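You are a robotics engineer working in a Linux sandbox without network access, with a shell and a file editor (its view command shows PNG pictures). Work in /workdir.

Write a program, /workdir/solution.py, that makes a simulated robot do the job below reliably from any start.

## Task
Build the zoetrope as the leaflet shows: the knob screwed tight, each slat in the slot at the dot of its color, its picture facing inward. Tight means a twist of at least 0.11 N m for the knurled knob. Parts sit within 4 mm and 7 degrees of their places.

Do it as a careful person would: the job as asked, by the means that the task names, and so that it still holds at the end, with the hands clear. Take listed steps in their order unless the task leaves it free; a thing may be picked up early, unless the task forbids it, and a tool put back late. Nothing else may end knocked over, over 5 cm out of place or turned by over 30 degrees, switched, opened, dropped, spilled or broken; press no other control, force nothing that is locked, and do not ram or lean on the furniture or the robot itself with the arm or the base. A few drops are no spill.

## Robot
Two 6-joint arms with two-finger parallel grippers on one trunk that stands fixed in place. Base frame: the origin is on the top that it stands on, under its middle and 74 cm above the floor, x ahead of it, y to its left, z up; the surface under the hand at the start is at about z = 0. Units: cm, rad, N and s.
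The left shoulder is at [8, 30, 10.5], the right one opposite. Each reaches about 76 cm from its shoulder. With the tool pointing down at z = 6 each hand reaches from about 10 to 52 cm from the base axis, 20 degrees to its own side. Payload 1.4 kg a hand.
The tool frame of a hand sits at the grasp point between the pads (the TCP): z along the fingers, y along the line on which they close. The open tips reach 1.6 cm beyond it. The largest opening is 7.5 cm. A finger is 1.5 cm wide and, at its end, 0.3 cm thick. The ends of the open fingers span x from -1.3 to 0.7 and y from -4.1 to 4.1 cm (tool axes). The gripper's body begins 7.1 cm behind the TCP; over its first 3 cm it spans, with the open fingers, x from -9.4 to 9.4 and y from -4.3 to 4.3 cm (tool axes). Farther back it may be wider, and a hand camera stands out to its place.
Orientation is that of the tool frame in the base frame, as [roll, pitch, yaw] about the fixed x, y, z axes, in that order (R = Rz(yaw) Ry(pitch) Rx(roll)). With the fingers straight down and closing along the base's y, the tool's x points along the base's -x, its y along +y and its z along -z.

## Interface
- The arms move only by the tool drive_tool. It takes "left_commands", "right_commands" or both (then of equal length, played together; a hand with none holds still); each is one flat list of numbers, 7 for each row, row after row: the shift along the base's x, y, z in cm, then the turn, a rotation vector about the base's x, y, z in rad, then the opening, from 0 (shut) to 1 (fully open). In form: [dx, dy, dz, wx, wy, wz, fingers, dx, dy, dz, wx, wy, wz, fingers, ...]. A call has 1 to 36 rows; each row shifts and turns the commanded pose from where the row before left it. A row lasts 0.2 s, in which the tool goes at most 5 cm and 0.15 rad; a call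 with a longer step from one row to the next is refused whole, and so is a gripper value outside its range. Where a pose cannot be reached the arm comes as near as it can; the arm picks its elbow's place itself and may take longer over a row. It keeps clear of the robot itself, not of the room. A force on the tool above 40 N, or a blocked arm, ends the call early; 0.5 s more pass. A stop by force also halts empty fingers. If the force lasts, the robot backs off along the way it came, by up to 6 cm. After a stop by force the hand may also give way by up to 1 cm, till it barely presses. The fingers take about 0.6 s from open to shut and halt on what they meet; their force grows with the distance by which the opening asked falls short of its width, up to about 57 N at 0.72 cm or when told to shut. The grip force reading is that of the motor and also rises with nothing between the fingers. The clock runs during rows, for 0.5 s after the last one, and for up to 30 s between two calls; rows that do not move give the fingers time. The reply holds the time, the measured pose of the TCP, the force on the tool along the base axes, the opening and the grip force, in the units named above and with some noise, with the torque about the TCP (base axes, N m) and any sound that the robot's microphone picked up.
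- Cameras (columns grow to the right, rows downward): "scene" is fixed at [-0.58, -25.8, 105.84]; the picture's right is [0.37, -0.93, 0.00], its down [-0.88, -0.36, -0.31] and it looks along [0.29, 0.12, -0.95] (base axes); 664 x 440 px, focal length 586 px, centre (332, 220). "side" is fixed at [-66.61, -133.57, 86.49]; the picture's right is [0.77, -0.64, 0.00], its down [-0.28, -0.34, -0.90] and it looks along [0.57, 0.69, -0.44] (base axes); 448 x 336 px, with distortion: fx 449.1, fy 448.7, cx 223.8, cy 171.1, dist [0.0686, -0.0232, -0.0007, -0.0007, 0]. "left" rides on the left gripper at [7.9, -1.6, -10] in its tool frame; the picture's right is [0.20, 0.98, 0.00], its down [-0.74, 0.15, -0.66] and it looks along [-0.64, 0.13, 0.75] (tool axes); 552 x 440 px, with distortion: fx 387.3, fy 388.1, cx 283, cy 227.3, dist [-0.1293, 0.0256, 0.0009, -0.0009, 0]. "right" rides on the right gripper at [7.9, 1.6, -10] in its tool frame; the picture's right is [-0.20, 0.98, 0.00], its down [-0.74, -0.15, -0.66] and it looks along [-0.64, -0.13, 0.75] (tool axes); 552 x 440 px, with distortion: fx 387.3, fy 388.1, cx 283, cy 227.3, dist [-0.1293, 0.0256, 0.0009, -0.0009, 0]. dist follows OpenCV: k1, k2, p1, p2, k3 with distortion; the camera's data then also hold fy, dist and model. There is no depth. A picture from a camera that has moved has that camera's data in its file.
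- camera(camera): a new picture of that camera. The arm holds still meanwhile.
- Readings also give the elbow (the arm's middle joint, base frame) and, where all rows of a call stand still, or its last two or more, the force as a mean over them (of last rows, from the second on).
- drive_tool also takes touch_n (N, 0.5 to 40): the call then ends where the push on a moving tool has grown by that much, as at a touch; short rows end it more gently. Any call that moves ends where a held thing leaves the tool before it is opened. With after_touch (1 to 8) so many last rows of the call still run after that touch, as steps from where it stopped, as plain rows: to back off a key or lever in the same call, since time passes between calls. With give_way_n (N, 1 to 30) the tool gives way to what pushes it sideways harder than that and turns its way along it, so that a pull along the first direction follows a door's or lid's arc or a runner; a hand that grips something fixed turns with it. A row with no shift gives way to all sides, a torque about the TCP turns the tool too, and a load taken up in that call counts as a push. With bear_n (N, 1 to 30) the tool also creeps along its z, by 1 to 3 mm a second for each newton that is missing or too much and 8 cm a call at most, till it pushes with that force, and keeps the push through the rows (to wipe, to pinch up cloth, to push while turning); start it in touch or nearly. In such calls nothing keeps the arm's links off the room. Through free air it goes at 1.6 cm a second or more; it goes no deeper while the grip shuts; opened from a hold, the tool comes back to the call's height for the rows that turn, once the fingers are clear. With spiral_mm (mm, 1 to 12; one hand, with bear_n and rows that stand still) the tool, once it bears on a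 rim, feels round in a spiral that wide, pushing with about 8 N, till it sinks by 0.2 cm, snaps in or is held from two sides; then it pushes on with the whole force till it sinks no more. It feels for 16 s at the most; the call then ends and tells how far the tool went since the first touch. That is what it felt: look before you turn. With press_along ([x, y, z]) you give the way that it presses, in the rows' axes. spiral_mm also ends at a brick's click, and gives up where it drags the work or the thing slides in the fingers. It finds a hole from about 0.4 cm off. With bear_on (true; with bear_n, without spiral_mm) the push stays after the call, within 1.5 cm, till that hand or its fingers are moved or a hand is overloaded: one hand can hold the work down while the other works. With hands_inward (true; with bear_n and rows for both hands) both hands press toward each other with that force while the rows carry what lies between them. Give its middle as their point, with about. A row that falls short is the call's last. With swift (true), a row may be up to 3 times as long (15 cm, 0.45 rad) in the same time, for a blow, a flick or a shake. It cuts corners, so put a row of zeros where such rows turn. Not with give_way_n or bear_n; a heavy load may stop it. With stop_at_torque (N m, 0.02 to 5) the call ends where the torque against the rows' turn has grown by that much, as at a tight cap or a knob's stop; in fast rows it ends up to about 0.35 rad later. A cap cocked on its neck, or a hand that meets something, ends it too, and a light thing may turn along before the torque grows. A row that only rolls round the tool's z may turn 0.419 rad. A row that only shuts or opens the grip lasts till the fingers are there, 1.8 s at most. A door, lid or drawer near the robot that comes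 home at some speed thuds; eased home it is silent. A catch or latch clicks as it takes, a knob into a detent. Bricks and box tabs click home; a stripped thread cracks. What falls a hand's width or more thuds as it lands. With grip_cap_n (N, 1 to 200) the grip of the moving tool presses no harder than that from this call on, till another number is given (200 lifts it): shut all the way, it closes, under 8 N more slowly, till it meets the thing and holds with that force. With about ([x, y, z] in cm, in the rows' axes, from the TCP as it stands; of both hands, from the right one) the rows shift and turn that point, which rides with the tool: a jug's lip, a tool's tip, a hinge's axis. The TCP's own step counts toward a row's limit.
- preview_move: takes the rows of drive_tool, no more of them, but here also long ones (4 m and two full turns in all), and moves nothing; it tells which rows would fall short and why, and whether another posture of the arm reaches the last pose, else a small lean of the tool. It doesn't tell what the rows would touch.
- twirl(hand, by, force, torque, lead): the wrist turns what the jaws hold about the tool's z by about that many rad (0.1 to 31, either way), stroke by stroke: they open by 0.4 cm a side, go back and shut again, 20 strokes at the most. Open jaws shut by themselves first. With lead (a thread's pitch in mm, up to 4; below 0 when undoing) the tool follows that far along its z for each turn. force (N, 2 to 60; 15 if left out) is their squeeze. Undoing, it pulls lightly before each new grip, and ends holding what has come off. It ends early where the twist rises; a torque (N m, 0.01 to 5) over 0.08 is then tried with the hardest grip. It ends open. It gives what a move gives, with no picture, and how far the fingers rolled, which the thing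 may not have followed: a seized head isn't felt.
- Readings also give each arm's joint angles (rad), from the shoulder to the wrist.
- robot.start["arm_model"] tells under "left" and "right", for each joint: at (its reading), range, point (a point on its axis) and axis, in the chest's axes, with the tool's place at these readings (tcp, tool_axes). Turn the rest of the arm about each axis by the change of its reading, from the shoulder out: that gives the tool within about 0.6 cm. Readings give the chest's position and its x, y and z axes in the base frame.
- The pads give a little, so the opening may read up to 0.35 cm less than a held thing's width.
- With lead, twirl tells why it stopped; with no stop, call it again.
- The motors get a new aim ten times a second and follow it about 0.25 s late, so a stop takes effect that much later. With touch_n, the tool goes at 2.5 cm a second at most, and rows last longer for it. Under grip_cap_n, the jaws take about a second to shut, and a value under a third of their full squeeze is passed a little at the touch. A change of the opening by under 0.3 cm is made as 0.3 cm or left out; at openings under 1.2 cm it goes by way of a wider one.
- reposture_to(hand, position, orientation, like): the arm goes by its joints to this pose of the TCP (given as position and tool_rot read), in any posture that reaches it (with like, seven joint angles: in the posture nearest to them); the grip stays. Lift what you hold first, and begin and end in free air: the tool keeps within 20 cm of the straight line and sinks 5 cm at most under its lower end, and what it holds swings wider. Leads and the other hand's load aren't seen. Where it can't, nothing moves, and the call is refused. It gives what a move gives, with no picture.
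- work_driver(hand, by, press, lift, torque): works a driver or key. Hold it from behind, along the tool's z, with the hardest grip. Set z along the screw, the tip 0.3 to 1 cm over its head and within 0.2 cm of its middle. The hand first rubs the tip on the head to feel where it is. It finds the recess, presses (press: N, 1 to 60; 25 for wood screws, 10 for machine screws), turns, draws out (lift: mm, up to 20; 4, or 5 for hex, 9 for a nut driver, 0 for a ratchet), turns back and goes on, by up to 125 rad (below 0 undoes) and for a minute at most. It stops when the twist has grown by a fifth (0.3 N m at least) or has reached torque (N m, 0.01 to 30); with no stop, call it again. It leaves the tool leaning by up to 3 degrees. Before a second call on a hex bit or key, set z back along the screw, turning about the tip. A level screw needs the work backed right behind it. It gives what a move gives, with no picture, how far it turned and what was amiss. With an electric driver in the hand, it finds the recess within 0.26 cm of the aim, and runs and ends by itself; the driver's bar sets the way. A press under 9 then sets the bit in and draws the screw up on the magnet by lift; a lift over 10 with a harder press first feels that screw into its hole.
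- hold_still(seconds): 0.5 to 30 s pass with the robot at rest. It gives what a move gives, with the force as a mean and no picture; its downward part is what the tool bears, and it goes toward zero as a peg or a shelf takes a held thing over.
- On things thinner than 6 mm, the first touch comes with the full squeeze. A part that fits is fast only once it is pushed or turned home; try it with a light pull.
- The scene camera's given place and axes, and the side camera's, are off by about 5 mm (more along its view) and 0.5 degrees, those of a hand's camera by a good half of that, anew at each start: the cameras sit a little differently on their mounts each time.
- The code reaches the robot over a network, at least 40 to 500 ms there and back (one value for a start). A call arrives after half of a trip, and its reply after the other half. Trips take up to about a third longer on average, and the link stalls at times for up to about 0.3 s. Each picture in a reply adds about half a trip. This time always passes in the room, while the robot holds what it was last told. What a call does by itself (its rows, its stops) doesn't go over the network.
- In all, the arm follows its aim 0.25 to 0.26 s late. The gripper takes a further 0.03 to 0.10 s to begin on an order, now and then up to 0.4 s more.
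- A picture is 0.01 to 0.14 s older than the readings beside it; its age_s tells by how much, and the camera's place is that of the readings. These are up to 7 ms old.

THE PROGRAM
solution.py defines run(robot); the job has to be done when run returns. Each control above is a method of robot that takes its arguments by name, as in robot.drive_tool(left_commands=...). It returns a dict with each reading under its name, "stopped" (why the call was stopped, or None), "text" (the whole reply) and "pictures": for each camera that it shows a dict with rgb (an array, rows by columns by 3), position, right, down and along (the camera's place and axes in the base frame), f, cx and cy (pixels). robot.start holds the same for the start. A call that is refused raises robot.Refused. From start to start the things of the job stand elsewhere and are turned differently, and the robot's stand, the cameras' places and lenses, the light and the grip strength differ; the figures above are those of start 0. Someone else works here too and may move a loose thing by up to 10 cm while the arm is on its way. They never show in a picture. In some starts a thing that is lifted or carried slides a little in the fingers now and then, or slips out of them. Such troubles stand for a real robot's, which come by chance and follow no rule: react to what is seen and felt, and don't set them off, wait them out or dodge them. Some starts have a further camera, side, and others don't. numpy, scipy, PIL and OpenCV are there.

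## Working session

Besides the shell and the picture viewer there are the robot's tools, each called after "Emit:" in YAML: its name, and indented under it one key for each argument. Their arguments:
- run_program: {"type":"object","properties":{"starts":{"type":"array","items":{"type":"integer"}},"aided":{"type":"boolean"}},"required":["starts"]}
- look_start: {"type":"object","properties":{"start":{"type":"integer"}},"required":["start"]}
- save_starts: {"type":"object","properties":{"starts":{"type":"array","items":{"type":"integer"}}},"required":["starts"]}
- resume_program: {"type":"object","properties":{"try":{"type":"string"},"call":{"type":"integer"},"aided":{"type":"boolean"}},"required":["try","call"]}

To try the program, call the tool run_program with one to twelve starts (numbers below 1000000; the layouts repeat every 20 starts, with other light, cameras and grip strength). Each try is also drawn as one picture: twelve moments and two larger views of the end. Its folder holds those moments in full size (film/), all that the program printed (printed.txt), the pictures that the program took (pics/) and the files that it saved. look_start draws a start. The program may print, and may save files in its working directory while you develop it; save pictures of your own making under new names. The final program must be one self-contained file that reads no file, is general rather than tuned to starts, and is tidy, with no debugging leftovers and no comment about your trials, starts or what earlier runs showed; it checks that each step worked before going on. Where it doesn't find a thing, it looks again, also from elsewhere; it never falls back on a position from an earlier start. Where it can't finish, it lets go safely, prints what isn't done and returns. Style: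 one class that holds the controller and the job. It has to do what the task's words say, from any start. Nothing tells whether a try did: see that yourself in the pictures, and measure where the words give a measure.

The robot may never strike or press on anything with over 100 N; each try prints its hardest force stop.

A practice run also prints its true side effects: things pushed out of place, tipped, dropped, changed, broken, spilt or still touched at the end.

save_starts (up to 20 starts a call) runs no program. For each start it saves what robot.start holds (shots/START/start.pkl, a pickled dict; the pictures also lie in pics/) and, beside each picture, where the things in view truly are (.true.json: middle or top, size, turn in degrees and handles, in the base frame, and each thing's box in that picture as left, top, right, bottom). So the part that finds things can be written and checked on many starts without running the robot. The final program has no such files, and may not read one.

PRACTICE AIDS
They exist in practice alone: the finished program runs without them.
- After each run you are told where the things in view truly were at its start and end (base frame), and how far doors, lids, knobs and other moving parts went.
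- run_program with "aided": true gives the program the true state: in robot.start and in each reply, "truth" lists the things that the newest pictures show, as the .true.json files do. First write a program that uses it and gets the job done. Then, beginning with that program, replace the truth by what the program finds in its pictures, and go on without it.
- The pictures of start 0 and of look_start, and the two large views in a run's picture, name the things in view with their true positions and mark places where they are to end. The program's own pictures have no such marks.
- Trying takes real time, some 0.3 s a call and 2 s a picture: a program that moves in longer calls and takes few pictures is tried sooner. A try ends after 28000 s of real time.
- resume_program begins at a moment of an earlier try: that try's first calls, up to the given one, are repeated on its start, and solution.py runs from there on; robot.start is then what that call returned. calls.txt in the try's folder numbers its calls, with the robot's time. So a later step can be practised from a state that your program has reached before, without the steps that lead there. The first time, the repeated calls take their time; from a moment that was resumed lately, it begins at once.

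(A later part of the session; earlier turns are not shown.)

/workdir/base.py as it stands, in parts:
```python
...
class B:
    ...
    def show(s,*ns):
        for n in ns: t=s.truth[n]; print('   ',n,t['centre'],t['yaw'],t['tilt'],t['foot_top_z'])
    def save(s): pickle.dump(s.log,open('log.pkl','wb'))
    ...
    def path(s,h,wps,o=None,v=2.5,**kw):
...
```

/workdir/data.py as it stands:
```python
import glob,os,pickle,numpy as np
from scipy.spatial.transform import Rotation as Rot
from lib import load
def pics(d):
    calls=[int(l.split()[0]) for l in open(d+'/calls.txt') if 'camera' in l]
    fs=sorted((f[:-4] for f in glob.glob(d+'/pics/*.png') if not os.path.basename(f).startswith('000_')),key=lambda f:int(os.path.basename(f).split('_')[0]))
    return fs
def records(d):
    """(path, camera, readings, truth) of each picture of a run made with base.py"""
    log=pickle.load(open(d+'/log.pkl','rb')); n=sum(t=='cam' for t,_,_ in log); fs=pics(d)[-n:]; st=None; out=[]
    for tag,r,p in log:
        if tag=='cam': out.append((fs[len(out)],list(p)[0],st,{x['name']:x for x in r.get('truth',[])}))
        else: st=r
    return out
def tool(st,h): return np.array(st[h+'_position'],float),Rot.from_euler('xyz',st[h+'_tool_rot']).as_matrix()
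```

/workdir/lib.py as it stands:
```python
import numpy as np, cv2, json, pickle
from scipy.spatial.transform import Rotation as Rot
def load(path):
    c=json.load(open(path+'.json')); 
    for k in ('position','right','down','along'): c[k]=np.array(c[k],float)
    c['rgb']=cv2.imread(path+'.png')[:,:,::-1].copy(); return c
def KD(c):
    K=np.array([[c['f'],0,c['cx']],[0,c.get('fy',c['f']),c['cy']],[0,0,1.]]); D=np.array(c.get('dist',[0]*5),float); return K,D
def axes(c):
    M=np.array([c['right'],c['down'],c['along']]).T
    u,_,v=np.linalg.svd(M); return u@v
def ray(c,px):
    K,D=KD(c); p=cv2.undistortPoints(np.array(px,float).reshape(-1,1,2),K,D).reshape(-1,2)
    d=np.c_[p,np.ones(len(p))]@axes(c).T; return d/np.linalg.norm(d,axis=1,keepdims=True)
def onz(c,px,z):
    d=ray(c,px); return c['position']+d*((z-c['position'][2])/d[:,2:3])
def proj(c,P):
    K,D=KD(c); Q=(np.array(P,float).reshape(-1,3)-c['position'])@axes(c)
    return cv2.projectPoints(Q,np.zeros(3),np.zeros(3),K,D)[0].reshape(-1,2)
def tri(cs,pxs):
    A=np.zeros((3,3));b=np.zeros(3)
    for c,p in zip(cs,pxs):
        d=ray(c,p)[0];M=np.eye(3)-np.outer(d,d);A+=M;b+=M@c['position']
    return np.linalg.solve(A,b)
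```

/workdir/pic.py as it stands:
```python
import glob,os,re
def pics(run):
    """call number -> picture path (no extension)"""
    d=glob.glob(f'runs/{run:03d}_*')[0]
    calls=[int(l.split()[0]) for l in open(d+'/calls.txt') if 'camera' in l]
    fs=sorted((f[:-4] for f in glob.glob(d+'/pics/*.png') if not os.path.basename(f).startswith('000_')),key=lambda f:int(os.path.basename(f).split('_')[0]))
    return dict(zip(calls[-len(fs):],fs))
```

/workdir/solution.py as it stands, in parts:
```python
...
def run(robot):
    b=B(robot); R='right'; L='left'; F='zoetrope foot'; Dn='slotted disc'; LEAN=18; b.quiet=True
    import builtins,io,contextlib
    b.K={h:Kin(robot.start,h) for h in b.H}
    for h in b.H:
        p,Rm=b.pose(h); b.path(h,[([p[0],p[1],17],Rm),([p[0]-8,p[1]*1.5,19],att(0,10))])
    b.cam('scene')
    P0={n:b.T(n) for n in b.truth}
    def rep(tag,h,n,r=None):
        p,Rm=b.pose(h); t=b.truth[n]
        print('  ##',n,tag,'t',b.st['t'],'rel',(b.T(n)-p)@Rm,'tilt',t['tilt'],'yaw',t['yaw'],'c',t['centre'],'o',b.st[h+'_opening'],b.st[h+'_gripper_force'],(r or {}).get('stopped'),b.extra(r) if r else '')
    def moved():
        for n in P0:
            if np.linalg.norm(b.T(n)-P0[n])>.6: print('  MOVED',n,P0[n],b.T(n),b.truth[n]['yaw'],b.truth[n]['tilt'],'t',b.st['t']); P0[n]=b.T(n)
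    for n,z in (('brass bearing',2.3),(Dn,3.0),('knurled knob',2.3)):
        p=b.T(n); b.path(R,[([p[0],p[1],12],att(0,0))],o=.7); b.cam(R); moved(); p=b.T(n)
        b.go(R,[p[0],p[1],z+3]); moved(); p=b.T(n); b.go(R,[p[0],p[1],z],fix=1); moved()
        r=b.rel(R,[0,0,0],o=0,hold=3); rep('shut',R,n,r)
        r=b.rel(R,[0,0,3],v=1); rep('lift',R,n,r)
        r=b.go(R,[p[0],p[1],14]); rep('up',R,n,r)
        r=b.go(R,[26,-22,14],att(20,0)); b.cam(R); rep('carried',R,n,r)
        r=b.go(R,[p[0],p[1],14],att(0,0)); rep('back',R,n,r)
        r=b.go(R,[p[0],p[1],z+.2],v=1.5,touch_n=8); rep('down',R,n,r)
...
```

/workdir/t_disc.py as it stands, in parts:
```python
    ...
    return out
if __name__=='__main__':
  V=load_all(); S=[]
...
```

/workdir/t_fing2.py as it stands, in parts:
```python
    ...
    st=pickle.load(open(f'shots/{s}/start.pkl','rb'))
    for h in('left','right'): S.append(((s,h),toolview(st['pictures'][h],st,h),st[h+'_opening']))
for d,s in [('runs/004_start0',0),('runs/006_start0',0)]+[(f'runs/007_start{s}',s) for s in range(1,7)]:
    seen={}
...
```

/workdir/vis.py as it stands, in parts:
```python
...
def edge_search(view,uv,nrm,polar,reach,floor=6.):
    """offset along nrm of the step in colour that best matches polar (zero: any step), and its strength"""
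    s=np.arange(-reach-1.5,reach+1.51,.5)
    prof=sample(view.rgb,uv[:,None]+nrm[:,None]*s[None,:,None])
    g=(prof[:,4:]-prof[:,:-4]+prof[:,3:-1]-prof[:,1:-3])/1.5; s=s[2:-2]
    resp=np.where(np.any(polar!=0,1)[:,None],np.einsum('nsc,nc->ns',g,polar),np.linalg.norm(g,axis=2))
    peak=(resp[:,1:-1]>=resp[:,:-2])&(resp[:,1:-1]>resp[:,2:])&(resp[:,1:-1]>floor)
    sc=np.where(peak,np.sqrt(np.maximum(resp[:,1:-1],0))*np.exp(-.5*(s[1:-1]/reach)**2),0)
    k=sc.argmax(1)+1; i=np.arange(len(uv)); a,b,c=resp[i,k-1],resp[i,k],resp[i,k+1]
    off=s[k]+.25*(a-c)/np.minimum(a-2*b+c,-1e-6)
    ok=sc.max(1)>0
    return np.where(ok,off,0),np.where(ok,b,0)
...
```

View /workdir/v/a.png

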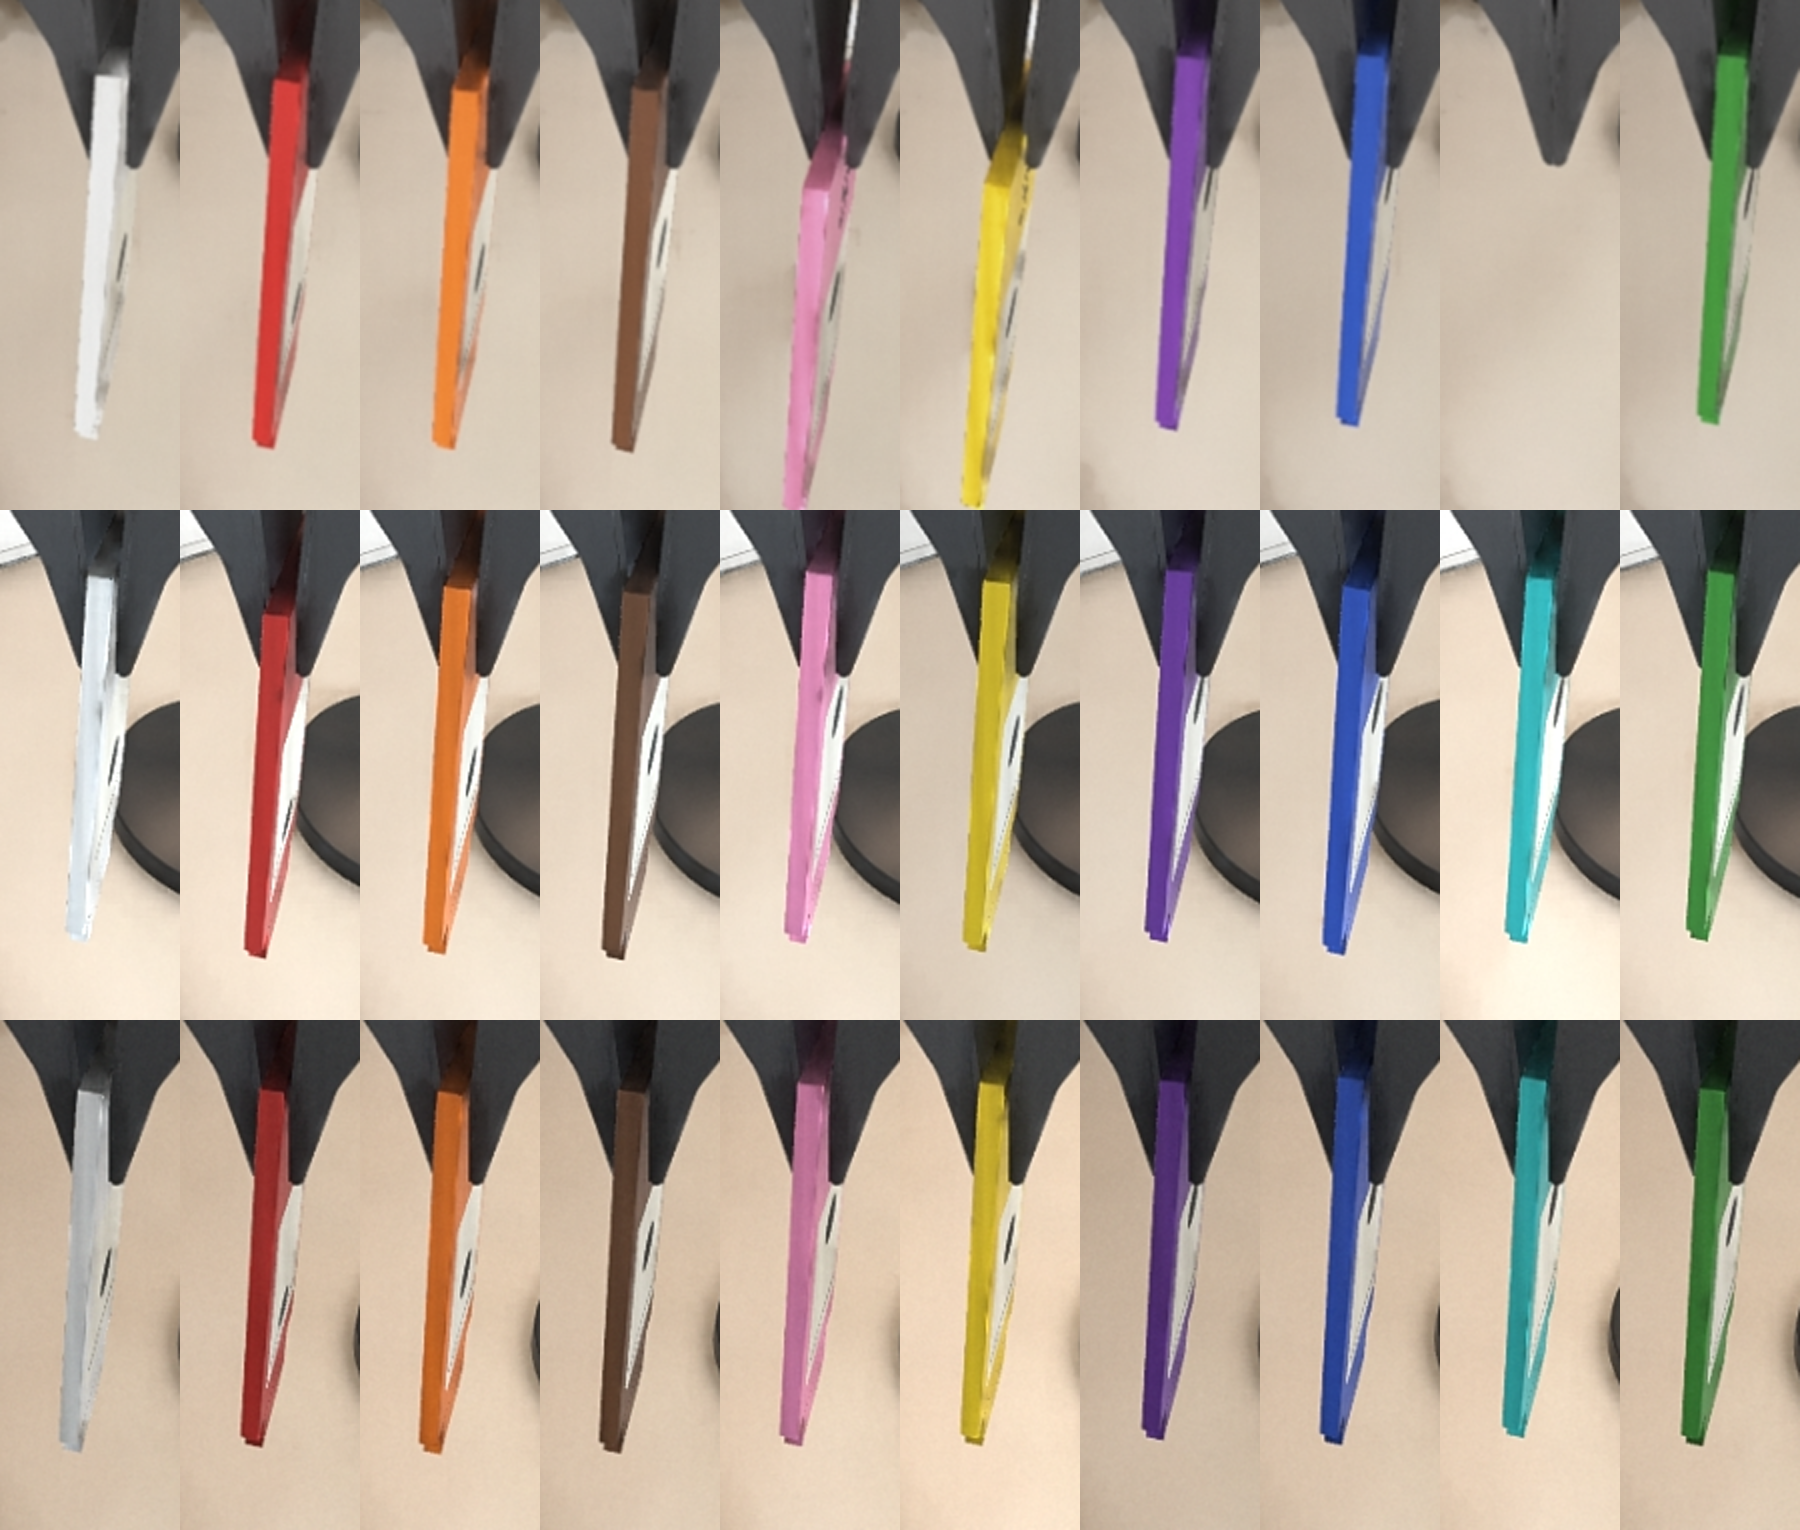

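```bash
cd /workdir && mkdir -p src && cat > src/a_core.py <<'EOF'
"""Builds the zoetrope: bearing, disc and knob with the right hand, then the slats with the left.

Lengths are in cm, angles in rad. A pose is a pair (point, rotation matrix) in the base frame.
Things are found by matching models of the kit's parts to the pictures: probes (pairs of points
with a known contrast) give a rough place, and the model's edges then give the exact one.
"""
from types import SimpleNamespace as Record

import cv2
import numpy as np
from scipy.optimize import linear_sum_assignment
from scipy.spatial import ConvexHull
from scipy.spatial.transform import Rotation

X, Y, Z = np.eye(3)
DEG = np.pi / 180
GREY = np.ones(3)
NONE = np.zeros(3)


# ---------------------------------------------------------------- geometry

def rot(vector):
    return Rotation.from_rotvec(vector).as_matrix()


def rotvec(matrix):
    return Rotation.from_matrix(matrix).as_rotvec()


def unit(v):
    return v / (np.linalg.norm(v, axis=-1, keepdims=True) + 1e-12)


def wrap(angle):
    return (angle + np.pi) % (2 * np.pi) - np.pi


def bearing_of(v):
    return np.arctan2(v[1], v[0])


def at_height(point, z):
    return np.array([point[0], point[1], z])


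def upright(point, yaw=0.0):
    return np.asarray(point, float), rot(yaw * Z)


def attitude(heading, lean=0.0):
    """Fingers down and leaning ahead by lean; the hand's camera looks along heading."""
    return rot(heading * Z) @ rot(-lean * Y) @ np.diag([-1.0, 1.0, -1.0])


def compose(a, b):
    return a[0] + a[1] @ b[0], a[1] @ b[1]


def invert(a):
    return -a[1].T @ a[0], a[1].T


def place(pose, points):
    return np.asarray(points) @ pose[1].T + pose[0]


def swing(a, b):
    """The smallest rotation that takes direction a to direction b."""
    axis = np.cross(a, b)
    return rot(unit(axis) * np.arctan2(np.linalg.norm(axis), a @ b))


def spokes(count):
    angles = (np.arange(count) + 0.5) * 2 * np.pi / count
    return np.c_[np.cos(angles), np.sin(angles), np.zeros(count)]


# ---------------------------------------------------------------- models
# An edge sample is five vectors: point, tangent, outward direction, the step in colour when
# going outward (zero: any), and a direction from which it has to be seen (zero: any).
# A probe is two points and the contrast from the first to the second. A solid is a set of planes.

def samples(*fields):
    return np.stack(np.broadcast_arrays(*[np.atleast_2d(f).astype(float) for f in fields]), 1)


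def line(a, b, outward, step=NONE, facing=NONE, count=5):
    shares = np.linspace(0, 1, count + 2)[1:-1, None]
    return samples(a + shares * (b - a), unit(b - a), outward, unit(step), facing)


def circle(centre, radius, count, step=NONE, facing=0.0):
    out = spokes(count)
    return samples(centre + radius * out, np.cross(Z, out), out, unit(step), facing * out)


def hull(points):
    return np.unique(ConvexHull(points).equations.round(6), axis=0)


def block(half_x, half_y, z0, z1):
    return hull([[x, y, z] for x in (-half_x, half_x) for y in (-half_y, half_y) for z in (z0, z1)])


def post(radius, z0, z1):
    return hull(np.vstack([radius * spokes(12) + z * Z for z in (z0, z1)]))


def model(edges=(), solids=(), probes=(), profiles=()):
    return Record(edges=np.concatenate([np.zeros((0, 5, 3)), *edges]), solids=list(solids),
                  probes=np.concatenate([np.zeros((0, 3, 3)), *probes]), profiles=list(profiles))


def moved(part, pose):
    edges, probes = part.edges.copy(), part.probes.copy()
    edges[:, [0, 1, 2, 4]] = edges[:, [0, 1, 2, 4]] @ pose[1].T
    edges[:, 0] += pose[0]
    probes[:, :2] = place(pose, probes[:, :2])
    normals = [s[:, :3] @ pose[1].T for s in part.solids]
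    return model([edges], [np.c_[n, s[:, 3] - n @ pose[0]] for n, s in zip(normals, part.solids)], [probes])


def joined(*parts):
    return model([p.edges for p in parts], [s for p in parts for s in p.solids],
                 [p.probes for p in parts], [s for p in parts for s in p.profiles])


def cover(part):
    """A part that only hides what lies behind it."""
    return model(solids=part.solids)


def outline(profile, step, eye):
    """Edge samples along the silhouette of a convex turned shape, given by its (radius, height) corners."""
    profile = np.asarray(profile, float)
    along = np.diff(profile, axis=0)
    normals = np.vstack([[0, -1], unit(np.c_[along[:, 1], -along[:, 0]]), [0, 1]])
    found = []
    for (radius, z), below, above in zip(profile, normals, normals[1:]):
        ring = circle(z * Z, radius, int(16 + 14 * radius), step)
        sight = eye - ring[:, 0]
        sides = [((n[0] * ring[:, 2] + n[1] * Z) * sight).sum(1) for n in (below, above)]
        ring[:, 2] = unit((below + above)[0] * ring[:, 2] + (below + above)[1] * Z)
        found.append(ring[sides[0] * sides[1] < 0])
    for a, b, n in zip(profile, profile[1:], normals[1:]):
        reach = n[0] * np.hypot(*eye[:2])
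        offset = n[0] * a[0] + n[1] * (a[1] - eye[2])
        if abs(offset) < reach:
            for side in (1, -1):
                out = rot((bearing_of(eye) + side * np.arccos(offset / reach)) * Z) @ X
                found.append(line(a[0] * out + a[1] * Z, b[0] * out + b[1] * Z, n[0] * out + n[1] * Z, step,
                                  count=1 + int(3 * np.linalg.norm(b - a))))
    return np.concatenate(found)


def hidden(eye, points, solids):
    """Which points lie behind one of the solids."""
    sight = points - eye
    near = 1 - 0.3 / np.linalg.norm(sight, axis=1)
    result = np.zeros(len(points), bool)
    for planes in solids:
        rate = sight @ planes[:, :3].T
        cut = -(planes[:, :3] @ eye + planes[:, 3] + 0.03) / np.where(np.abs(rate) < 1e-9, 1e-9, rate)
        enter = np.where(rate < 0, cut, 0).max(1)
        result |= (enter < np.where(rate < 0, np.inf, cut).min(1)) & (enter < near)
    return result


# ---------------------------------------------------------------- pictures

def tone(rgb):
    return np.log(np.asarray(rgb, np.float32) + 12)


def contrast(first, second):
    return tone(second) - tone(first)


def make_view(picture):
    u, _, v = np.linalg.svd(np.array([picture["right"], picture["down"], picture["along"]], float).T)
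    rgb = np.asarray(picture["rgb"], np.float32)
    return Record(rgb=rgb, tone=tone(cv2.GaussianBlur(rgb, (0, 0), 0.8)), free=np.ones(rgb.shape[:2], np.float32),
                  eye=np.array(picture["position"], float), axes=u @ v, pivot=None, solids=[],
                  focal=np.array([picture["f"], picture.get("fy", picture["f"])], float),
                  centre=np.array([picture["cx"], picture["cy"]], float),
                  dist=np.array(picture.get("dist", np.zeros(5)), float))


def project(view, points):
    q = (points - view.eye) @ view.axes
    depth = np.maximum(q[..., 2], 0.5)
    x, y = q[..., 0] / depth, q[..., 1] / depth
    k1, k2, p1, p2, k3 = view.dist
    r2 = np.minimum(x * x + y * y, 2.0)
    gain = 1 + r2 * (k1 + r2 * (k2 + r2 * k3))
    return np.stack([x * gain + 2 * p1 * x * y + p2 * (r2 + 2 * x * x),
                     y * gain + 2 * p2 * x * y + p1 * (r2 + 2 * y * y)], -1) * view.focal + view.centre


def pixels(image, spots):
    grid = np.asarray(spots, np.float32).reshape(-1, spots.shape[-2], 2)
    values = cv2.remap(image, grid, None, cv2.INTER_LINEAR, borderMode=cv2.BORDER_REPLICATE)
    return values.reshape(spots.shape[:-1] + image.shape[2:])


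def in_picture(view, spots, margin=2):
    size = np.array(view.free.shape[::-1]) - 1
    return np.all((spots >= margin) & (spots <= size - margin), axis=-1)


def likeness(seen, expected):
    """From 0 to 1: how well a contrast matches the expected one, by hue more than by brightness."""
    seen, expected = (c - 0.55 * c.mean(-1, keepdims=True) for c in (seen, expected))
    strength = np.linalg.norm(seen, axis=-1) / np.linalg.norm(expected, axis=-1)
    agreement = (unit(seen) * unit(expected)).sum(-1)
    return np.clip(2.5 * strength - 0.4, 0, 1) * np.clip((agreement - 0.7) / 0.25, 0, 1)


def probe_scores(view, probes, shifts):
    """The share of the probes in sight that match, for each shift."""
    if not len(probes):
        return np.zeros(len(shifts))
    first, second = (project(view, probes[:, k] + shifts[:, None]) for k in (0, 1))
    in_sight = (in_picture(view, first) & in_picture(view, second)) * pixels(view.free, first) * pixels(view.free, second)
    match = likeness(pixels(view.tone, second) - pixels(view.tone, first), probes[:, 2])
    return (match * in_sight).sum(1) / (in_sight.sum(1) + 1 + 0.1 * len(probes))


def probes_in_sight(view, part, pose):
    local = place(invert(pose), view.eye)
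    behind = hidden(local, part.probes[:, 0], part.solids) | hidden(local, part.probes[:, 1], part.solids)
    return moved(model(probes=[part.probes[~behind]]), pose).probes


def search(view, part, pose, reach, step, turns=(0.0,)):
    """The place near pose where the part's probes match best: (score, pose)."""
    ticks = [np.arange(-int(r / step), int(r / step) + 1) * step for r in np.broadcast_to(reach, 2)]
    shifts = np.stack(np.meshgrid(*ticks, 0.0), -1).reshape(-1, 3)
    best = (-1.0, pose)
    for turn in turns:
        turned = pose[0], rot(turn * Z) @ pose[1]
        scores = probe_scores(view, probes_in_sight(view, part, turned), shifts)
        smooth = cv2.GaussianBlur(scores.reshape(len(ticks[1]), -1), (3, 3), 0.5).ravel()
        if smooth.max() > best[0]:
            best = smooth.max(), (pose[0] + shifts[smooth.argmax()], turned[1])
    return best


def edge_offsets(view, spots, normals, steps, reach):
    """How far along each normal the nearest matching edge lies, in pixels, and its strength."""
    ticks = np.arange(-reach - 1.5, reach + 1.51, 0.5)
    strips = pixels(view.rgb, spots[:, None] + normals[:, None] * ticks[:, None])
    slope = (strips[:, 4:] - strips[:, :-4] + strips[:, 3:-1] - strips[:, 1:-3]) / 1.5
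    ticks = ticks[3:-3]
    response = np.where(steps.any(1)[:, None], np.einsum("nsc,nc->ns", slope, steps), np.linalg.norm(slope, axis=2))
    before, here, after = response[:, :-2], response[:, 1:-1], response[:, 2:]
    peaks = (here >= before) & (here > after) & (here > 6)
    merit = np.where(peaks, np.sqrt(np.abs(here)) * np.exp(-0.5 * (ticks / reach) ** 2), 0)
    pick = np.arange(len(spots)), merit.argmax(1)
    fraction = 0.25 * (before - after)[pick] / np.minimum((before - 2 * here + after)[pick], -1e-6)
    found = peaks[pick]
    return np.where(found, ticks[pick[1]] + fraction, 0), np.where(found, here[pick], 0)


def edges_in_sight(view, part, pose):
    """The part's visible edge samples, with their places and outward normals in the picture."""
    eye = place(invert(pose), view.eye)
    edges = np.concatenate([part.edges, *[outline(*shape, eye) for shape in part.profiles]])
    edges = edges[((eye - edges[:, 0]) * edges[:, 4]).sum(1) >= 0]
    edges = edges[~hidden(eye, edges[:, 0], part.solids) & ~hidden(view.eye, place(pose, edges[:, 0]), view.solids)]
    spots = project(view, place(pose, edges[:, 0]))
    tangents, outward = (project(view, place(pose, edges[:, 0] + 0.02 * edges[:, k])) - spots for k in (1, 2))
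    normals = unit(tangents[:, ::-1] * [1, -1])
    normals *= np.sign((normals * outward).sum(1))[:, None]
    keep = in_picture(view, spots, 3)
    return edges[keep], spots[keep], normals[keep]


def fit(view, part, prior, spread, reaches, start=None, pivot=None):
    """Moves the part from its prior pose till its edges lie on those in the picture.

    spread is how far the prior may be off: three shifts, then three turns, along the part's own
    axes. The part spins about its origin, but it tilts about pivot if one is given.
    """
    centre = NONE if pivot is None else place(invert(prior), pivot)

    def posed(x):
        tilt = rot([x[3], x[4], 0])
        return compose(prior, (centre + tilt @ (x[:3] - centre), tilt @ rot(x[5] * Z)))

    x = np.zeros(6)
    if start is not None:
        shift, turn = compose(invert(prior), start)
        x[:3], x[5] = shift, bearing_of(turn[:, 0])
    stiffness = information = np.diag(1 / np.asarray(spread, float) ** 2)
    good = np.zeros(1, bool)
    for reach in reaches:
        edges, spots, normals = edges_in_sight(view, part, posed(x))
        if len(edges) < 4:
            good = np.zeros(1, bool)
            break
        offsets, strengths = edge_offsets(view, spots, normals, edges[:, 3], reach)
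        slopes = np.stack([((project(view, place(posed(x + 1e-4 * e), edges[:, 0])) - spots) * normals).sum(1) / 1e-4
                           for e in np.eye(6)], 1)
        change = np.zeros(6)
        for scale in np.geomspace(0.6 * reach + 1, max(0.7, 0.2 * reach), 6):
            weights = np.minimum(strengths / 25, 1) / (1 + ((offsets - slopes @ change) / scale) ** 2) ** 2
            information = slopes.T @ (slopes * weights[:, None]) + stiffness
            change = np.linalg.solve(information, slopes.T @ (weights * offsets) - stiffness @ x)
        x = x + change
        good = (np.abs(offsets - slopes @ change) < 1.2) & (strengths > 0)
    return Record(pose=posed(x), share=good.mean(), count=int(good.sum()),
                  doubt=np.sqrt(np.diag(np.linalg.inv(information))))
EOF
cat > draw.py <<'EOF'
import cv2,numpy as np
def overlay(M,view,part,pose,scale=2,crop=None,rot=True,text=''):
    im=cv2.resize((np.clip(view.rgb/255,0,1)**.75*255).astype(np.uint8)[:,:,::-1],None,fx=scale,fy=scale,interpolation=cv2.INTER_CUBIC)
    pairs=list(zip(part,pose)) if isinstance(part,list) else [(part,pose)]
    allsp=[]
    for part,pose in pairs:
        e,sp,n=M.edges_in_sight(view,part,pose)
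        if not len(e): continue
        off,st=M.edge_offsets(view,sp,n,e[:,3],2); allsp.append(sp)
        for s,o,t in zip(sp,off,st):
            cv2.circle(im,tuple(np.round(((s+.5)*scale-.5)*8).astype(int)),8,(0,255,0) if t>0 and abs(o)<1.2 else (0,0,255),-1,cv2.LINE_AA,3)
    if crop and allsp:
        sp=np.vstack(allsp); c=(sp.min(0)+sp.max(0))/2*scale; w,h=crop
        x0=int(np.clip(c[0]-w/2,0,im.shape[1]-w)); y0=int(np.clip(c[1]-h/2,0,im.shape[0]-h)); im=im[y0:y0+h,x0:x0+w]
    if rot: im=im[::-1,::-1]
    im=im.copy(); cv2.putText(im,text,(4,16),0,.5,(0,255,255),1); return im
def sheet(out,ims,cols):
    H=max(i.shape[0] for i in ims);W=max(i.shape[1] for i in ims)
    ims=[cv2.copyMakeBorder(i,0,H-i.shape[0],0,W-i.shape[1],0) for i in ims]
    while len(ims)%cols: ims.append(np.zeros_like(ims[0]))
    cv2.imwrite(out,np.vstack([np.hstack(ims[i:i+cols]) for i in range(0,len(ims),cols)]))
EOF
python3 -c "
from pic import pics
import cv2,numpy as np
from draw import sheet
P=pics(4); Q=pics(6)
def c(p,y0,y1,x0,x1,s):
    im=cv2.imread(p+'.png')[::-1,::-1][y0:y1,x0:x1].astype(np.float32)
    return cv2.resize((np.clip(im/255,0,1)**.6*255).astype(np.uint8),None,fx=s,fy=s,interpolation=cv2.INTER_CUBIC)
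sheet('v/a.png',[c(P[6],140,440,130,430,2),c(P[96],190,310,215,335,5),c(P[22],200,320,205,325,5),c(Q[147],290,440,30,180,4),c(Q[147],290,440,190,340,4),c(P[109],180,330,200,350,4)],3)
"
```

```text
(no output)
```

View /workdir/v/a.png

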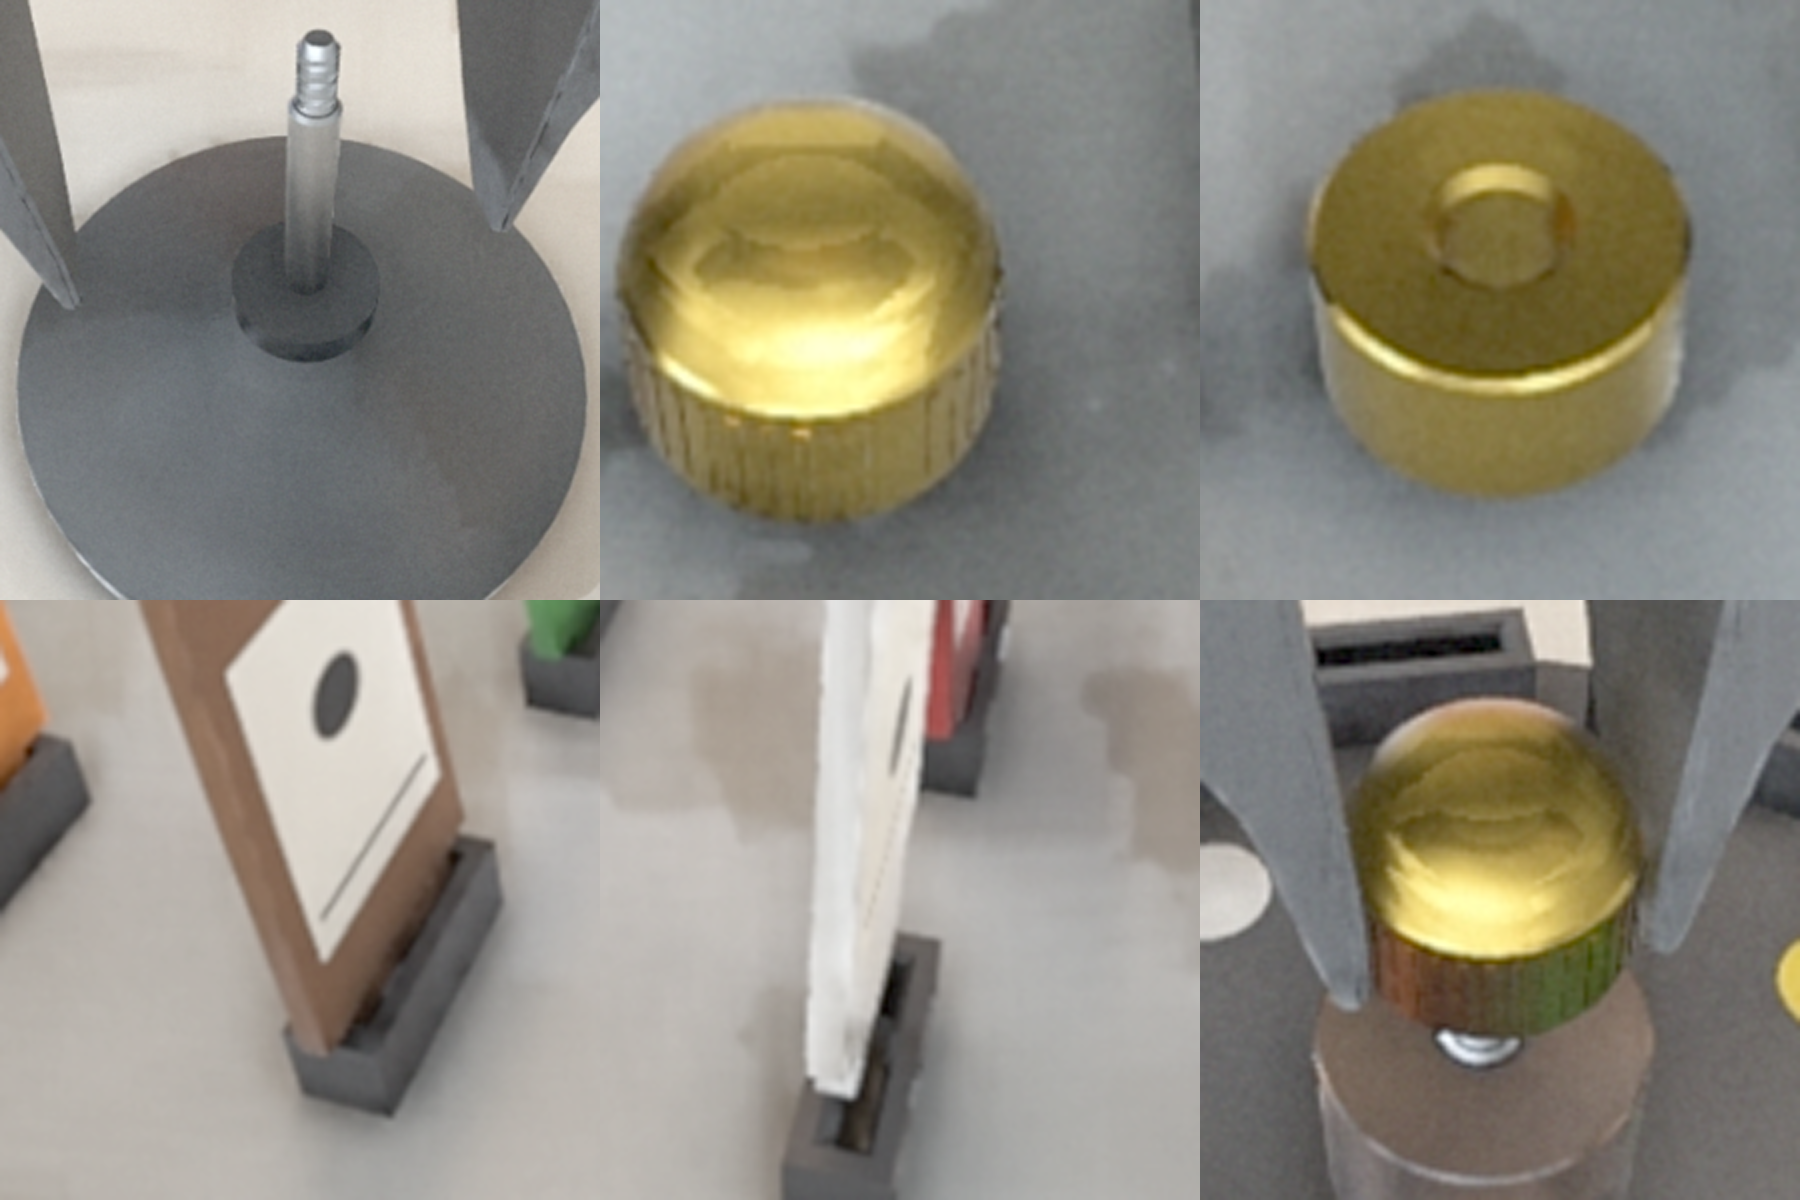

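```bash
cd /workdir && cat > t_dims.py <<'EOF'
import sys; sys.path.insert(0,'src')
import a_core as M
from a_core import *
from data import *
from draw import *
np.set_printoptions(precision=3,suppress=True,linewidth=200)
FINGER=np.array([[0.89,2.34,-5.52],[.78,.69,-1.3],[.71,.23,1.58],[.56,0,1.56],[-.6,0,1.54],[-4.25,0,-3.52]])
def fingers(op):
    up=np.array([[2,0,-6],[2,2.6,-7.5],[-4.5,0,-7.5],[-4.5,2.6,-7.5]])
    return model(solids=[hull(np.vstack([FINGER[k],*e])*[1,s,1]+[0,s*op/2,0]) for s in(1,-1) for k,e in((slice(1,6),[]),([0,1,5],[up,[[.9,0,-1.3]]]))])
OFF={'right':np.array([.19,-.01,.14]),'left':np.array([-.02,0,-.02])}
def getview(rec):
    f,c,st,t=rec; v=make_view(load(f)); T=tool(st,c); v.eye=v.eye-T[1]@OFF[c]; v.pivot=T[0]; v.solids=moved(fingers(st[c+'_opening']),T).solids; return v
BRASS=np.array([-1,-.7,1.])
def foot(d):
    return model([circle(d['ch']*Z,d['cr'],30),circle(d['cb']*Z,d['cr'],30,facing=1)],[post(d['cr'],2,d['ch']),post(.42,3,8),post(.32,8,9.2)],
      profiles=[([(6,0),(6,d['h']),(d['cr'],d['cb'])],GREY),([(d['sr'],3.8),(d['sr'],d['sh'])],NONE),([(d['tr'],8.2),(d['tr'],d['tc']),(d['tt'],9.2)],NONE)])
def bearing(d):
    return model([circle(d['h']*Z,d['hole'],16)],profiles=[([(d['r']-d['c'],0),(d['r'],d['c']),(d['r'],d['h']-d['c']),(d['r']-d['c'],d['h'])],BRASS)])
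def knob(d):
    a=np.radians([0,25,45,65,80]); return model([circle(d['h']*Z,d['r']-.02,30,facing=1)],profiles=[([(d['r'],0)]+[(d['r']*np.cos(t)**d['p'],d['h']+(d['top']-d['h'])*np.sin(t)) for t in a],BRASS)])
def socket(d):
    w,l,h=d['w'],d['l'],d['h']; E=[]
    for s in(1,-1):
        E+=[line(np.array([s*w,-l,h]),np.array([s*w,l,h]),s*X+Z,GREY,-s*X),line(np.array([-w,s*l,h]),np.array([w,s*l,h]),s*Y+Z,GREY,-s*Y,3),
            line(np.array([s*w,-l,0]),np.array([s*w,l,0]),s*X-Z,GREY,s*X),line(np.array([-w,s*l,0]),np.array([w,s*l,0]),s*Y-Z,GREY,s*Y,3)]
        for u in(1,-1): E.append(line(np.array([s*w,u*l,0]),np.array([s*w,u*l,h]),s*X+u*Y,GREY,count=2))
    return model(E,[block(w,l,0,h)])
CELLS=[(0,0),(0,1),(0,2),(1,0),(1,1),(1,2),(2,1),(2,2),(3,0),(3,2)]
def tray(d):
    one=joined(socket(d),model(solids=[block(.3,1.9,1.3,10)]))
    return joined(*[moved(one,upright([6.6*(i-1.5),7*(j-1),0])) for i,j in CELLS])
def bundle(build,d,items,fixed=(),its=3,prior=None):
    keys=[k for k in d if k not in fixed]
    for it in range(its):
        part=build(d); parts=[build({**d,k:d[k]+1e-6}) for k in keys]; n=len(keys); H=np.eye(n)*4; g=np.zeros(n); out=[]
        for item in items:
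            v,p0,sp,piv=item[:4]; r=fit(v,part,p0,sp,(12,8,5,3,2,2),pivot=piv); out.append(r)
            if r.share<.4: continue
            e,s,nr=edges_in_sight(v,part,r.pose); off,st=edge_offsets(v,s,nr,e[:,3],2.5); w=np.minimum(st/25,1)/(1+(off/.8)**2)**2
            A=[]
            for p in parts:
                e2,s2,_=edges_in_sight(v,p,r.pose)
                if len(e2)!=len(e): break
                A.append(((s2-s)*nr).sum(1)/1e-6)
            else:
                A=np.array(A).T; c=NONE if piv is None else place(invert(r.pose),piv)
                B=np.stack([((project(v,place(r.pose,c+(e[:,0]@rot(x[5]*Z).T+x[:3]-c)@rot([x[3],x[4],0]).T))-s)*nr).sum(1)/1e-5 for x in np.eye(6)*1e-5],1)
                Hb=B.T@(B*w[:,None])+np.diag(1/np.array(sp)**2); C=A.T@(B*w[:,None])
                H+=A.T@(A*w[:,None])-C@np.linalg.solve(Hb,C.T); g+=A.T@(w*off)-C@np.linalg.solve(Hb,B.T@(w*off))
        for k,x in zip(keys,np.linalg.solve(H,g)): d[k]+=x
        print({k:round(float(x),3) for k,x in d.items()},np.sqrt(np.diag(np.linalg.inv(H))),np.mean([r.share for r in out]).round(2))
    return out
if __name__=='__main__':
  R4={int(os.path.basename(r[0])[:3]):r for r in records('runs/004_start0') if r[1]!='scene'}; K=sorted(R4); print(K)
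  def T(r,n): t=r[3][n]; return at_height(t['centre'],t['foot_top_z'][0])
  def start(v,part,p,colour):
    return p
  ims=[]
  it=[(getview(R4[k]),upright(T(R4[k],'zoetrope foot')),[2,2,1,.08,.08,.01],getview(R4[k]).pivot) for k in K[:4]]
  d=dict(h=.8,cr=1.1,ch=3.5,cb=2.2,sr=.4,sh=7.9,tr=.3,tc=9.08,tt=.2); rs=bundle(foot,d,it,its=4)
  for i,r in zip(it,rs): print(r.pose[0]-i[1][0],rotvec(r.pose[1])/DEG,r.share,r.doubt); ims.append(overlay(M,i[0],foot(d),r.pose,2,(600,600)))
  for name,build,d,ks in(('brass bearing',bearing,dict(r=1.25,h=1.4,c=.06,hole=.53),K[4:12]),('knurled knob',knob,dict(r=1.3,h=1.5,top=2.1,p=1.),K[38:47])):
    it=[]
    for k in ks:
        v=getview(R4[k]); p=T(R4[k],name); pr=model(probes=[samples(np.array([0,0,1.2])+.7*spokes(8),np.array([0,0,.8])+2.1*spokes(8),contrast([150,120,30],[130,130,130]))])
        it.append((v,search(v,pr,upright(p),2,.1)[1],[1,1,1,.06,.06,.01],None))
    rs=bundle(build,d,it,fixed=('r',),its=4)
    for i,r,k in zip(it,rs,ks): print(r.pose[0]-T(R4[k],name),place(invert(tool(R4[k][2],'right')),r.pose[0]),rotvec(r.pose[1])/DEG,round(r.share,2),r.doubt)
    for j in(2,6): ims.append(overlay(M,it[j][0],build(d),rs[j].pose,5,(600,600)))
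  R6=[r for r in records('runs/006_start0') if r[1]=='left'][:4]
  it=[(getview(r),upright([29.7,14.5,.4]),[2,2,1,.08,.08,.1],getview(r).pivot) for r in R6]
  d=dict(w=.58,l=1.67,h=1.27); rs=bundle(tray,d,it,its=4)
  for i,r in zip(it,rs): print(r.pose[0]-i[1][0],rotvec(r.pose[1])/DEG,r.share,r.count,r.doubt)
  ims.append(overlay(M,it[1][0],tray(d),rs[1].pose,2)[280:,:600]); ims.append(overlay(M,it[1][0],tray(d),rs[1].pose,2)[280:,500:1100])
  sheet('v/a.png',ims[:2]+ims[3:],3)
EOF
python3 t_dims.py
```

```text
[3, 7, 14, 16, 19, 22, 25, 28, 30, 34, 36, 38, 40, 42, 45, 47, 49, 51, 54, 56, 58, 60, 63, 66, 69, 72, 74, 78, 80, 82, 84, 86, 89, 91, 93, 96, 98, 100, 103, 106, 109, 112, 114, 118, 120, 122, 124, 126, 128, 131, 134, 136]
{'h': 0.799, 'cr': 1.096, 'ch': 3.502, 'cb': 2.206, 'sr': 0.398, 'sh': 7.885, 'tr': 0.297, 'tc': 9.112, 'tt': 0.192} [0.074 0.012 0.046 0.063 0.01  0.058 0.014 0.06  0.057] 0.62
{'h': 0.875, 'cr': 1.096, 'ch': 3.525, 'cb': 2.221, 'sr': 0.397, 'sh': 7.899, 'tr': 0.294, 'tc': 9.143, 'tt': 0.239} [0.076 0.012 0.042 0.052 0.006 0.047 0.01  0.039 0.432] 0.69
{'h': 0.957, 'cr': 1.098, 'ch': 3.539, 'cb': 2.233, 'sr': 0.399, 'sh': 7.914, 'tr': 0.295, 'tc': 9.157, 'tt': 0.313} [0.073 0.012 0.04  0.052 0.006 0.05  0.009 0.038 0.068] 0.65
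{'h': 0.956, 'cr': 1.097, 'ch': 3.54, 'cb': 2.216, 'sr': 0.398, 'sh': 7.913, 'tr': 0.286, 'tc': 9.138, 'tt': 0.315} [0.072 0.013 0.044 0.063 0.009 0.049 0.014 0.078 0.014] 0.62
[-0.455 -0.533  0.067] [-1.504  4.099  0.   ] 0.6989247311827957 [0.036 0.028 0.037 0.002 0.002 0.01 ]
[-0.413 -0.327  0.188] [-2.245  1.19   0.   ] 0.5904255319148937 [0.019 0.008 0.018 0.002 0.003 0.01 ]
[-0.033 -0.412 -0.066] [-2.72   0.967 -0.   ] 0.5153061224489796 [0.027 0.017 0.03  0.002 0.003 0.01 ]
[-0.617 -0.709  0.487] [-3.2    1.439  0.   ] 0.6717948717948717 [0.033 0.024 0.035 0.002 0.003 0.01 ]
{'r': 1.25, 'h': 1.39, 'c': 0.074, 'hole': 0.518} [0.064 0.044 0.01 ] 0.55
{'r': 1.25, 'h': 1.385, 'c': 0.076, 'hole': 0.511} [0.061 0.043 0.008] 0.57
{'r': 1.25, 'h': 1.386, 'c': 0.082, 'hole': 0.506} [0.058 0.041 0.008] 0.58
{'r': 1.25, 'h': 1.383, 'c': 0.079, 'hole': 0.503} [0.06  0.043 0.008] 0.56
[-0.591  0.547  0.523] [ 0.443  0.553 10.996] [ 0.085  2.08  -0.   ] 0.93 [0.077 0.047 0.173 0.029 0.031 0.01 ]
[ 0.108  0.363 -0.439] [-0.14   0.411  5.218] [0.841 0.904 0.   ] 0.49 [0.142 0.043 0.232 0.041 0.034 0.01 ]
[-0.443  0.346  0.43 ] [0.53  0.345 1.39 ] [ 0.282  2.155 -0.   ] 0.93 [0.048 0.025 0.053 0.019 0.02  0.01 ]
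[ 0.14   0.189 -0.732] [-0.015 -0.158  2.541] [0.974 0.009 0.   ] 0.45 [0.105 0.027 0.176 0.035 0.055 0.01 ]
[ 0.336  0.331 -1.388] [-0.13  -0.156  3.206] [-0.161  0.191  0.   ] 0.32 [0.122 0.039 0.187 0.038 0.046 0.01 ]
[ 0.437 -1.343 -0.372] [ 0.281 -0.689  2.351] [1.618 0.22  0.   ] 0.27 [0.14  0.054 0.213 0.04  0.048 0.01 ]
[-0.069 -0.83   0.605] [0.58  0.049 1.356] [-0.876  2.64   0.   ] 0.56 [0.052 0.034 0.097 0.022 0.027 0.01 ]
[-0.126 -0.777  0.562] [0.554 0.049 1.389] [-0.841  2.791  0.   ] 0.56 [0.057 0.032 0.091 0.023 0.027 0.01 ]
{'r': 1.3, 'h': 1.47, 'top': 2.037, 'p': 0.849} [0.055 0.193 0.423] 0.55
{'r': 1.3, 'h': 1.44, 'top': 1.931, 'p': 0.647} [0.051 0.18  0.387] 0.54
{'r': 1.3, 'h': 1.415, 'top': 1.824, 'p': 0.464} [0.053 0.18  0.359] 0.53
{'r': 1.3, 'h': 1.382, 'top': 1.656, 'p': 0.233} [0.051 0.178 0.315] 0.51
[ 0.526  0.535 -1.547] [-0.316  0.857 13.045] [ 1.123 -2.74   0.   ] 0.62 [0.057 0.034 0.247 0.038 0.044 0.01 ]
[0.303 0.489 0.428] [-0.311  0.538  4.321] [-4.401 -1.782 -0.   ] 0.27 [0.106 0.047 0.273 0.03  0.039 0.01 ]
[ 2.582  0.11  -2.728] [-2.55   0.095  4.581] [-0.149  2.227  0.   ] 0.6 [0.104 0.049 0.138 0.023 0.021 0.01 ]
[ 2.635 -0.195 -2.84 ] [-2.707 -0.823  4.68 ] [-1.808  1.017  0.   ] 0.51 [0.137 0.052 0.179 0.022 0.023 0.01 ]
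[ 2.498  0.102 -2.766] [-2.536 -0.582  4.623] [-1.056 -1.53   0.   ] 0.44 [0.105 0.049 0.178 0.025 0.029 0.01 ]
[ 1.143 -0.424  0.086] [-1.031 -0.259  1.819] [ 0.421 -3.99  -0.   ] 0.46 [0.089 0.046 0.164 0.029 0.02  0.01 ]
[ 2.641  0.003 -2.544] [-2.572 -0.616  4.461] [-0.093  2.088  0.   ] 0.58 [0.093 0.061 0.158 0.029 0.023 0.01 ]
[ 2.597 -0.066 -2.47 ] [-2.496 -0.565  4.401] [-0.256  2.305  0.   ] 0.58 [0.095 0.057 0.154 0.027 0.022 0.01 ]
[ 2.43  -0.099 -2.294] [-2.335 -0.511  4.235] [1.042 3.258 0.   ] 0.52 [0.091 0.048 0.139 0.028 0.022 0.01 ]
{'w': 0.598, 'l': 1.696, 'h': 1.266} [0.007 0.013 0.03 ] 0.88
{'w': 0.608, 'l': 1.701, 'h': 1.269} [0.005 0.01  0.025] 0.9
{'w': 0.611, 'l': 1.7, 'h': 1.272} [0.005 0.01  0.024] 0.9
{'w': 0.612, 'l': 1.7, 'h': 1.273} [0.005 0.01  0.024] 0.89
[-0.304  0.637 -0.465] [ 2.106  0.885 -0.027] 0.8727272727272727 96 [0.04  0.046 0.039 0.004 0.003 0.002]
[-0.235  0.502 -0.472] [2.122 0.907 0.021] 0.8709677419354839 108 [0.022 0.025 0.026 0.003 0.002 0.001]
[-0.222  0.532 -0.476] [ 2.134  0.944 -0.032] 0.9206349206349206 116 [0.022 0.024 0.026 0.003 0.002 0.001]
[-0.263  0.59  -0.454] [ 2.161  0.959 -0.029] 0.8925619834710744 108 [0.03  0.035 0.034 0.003 0.002 0.001]
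```

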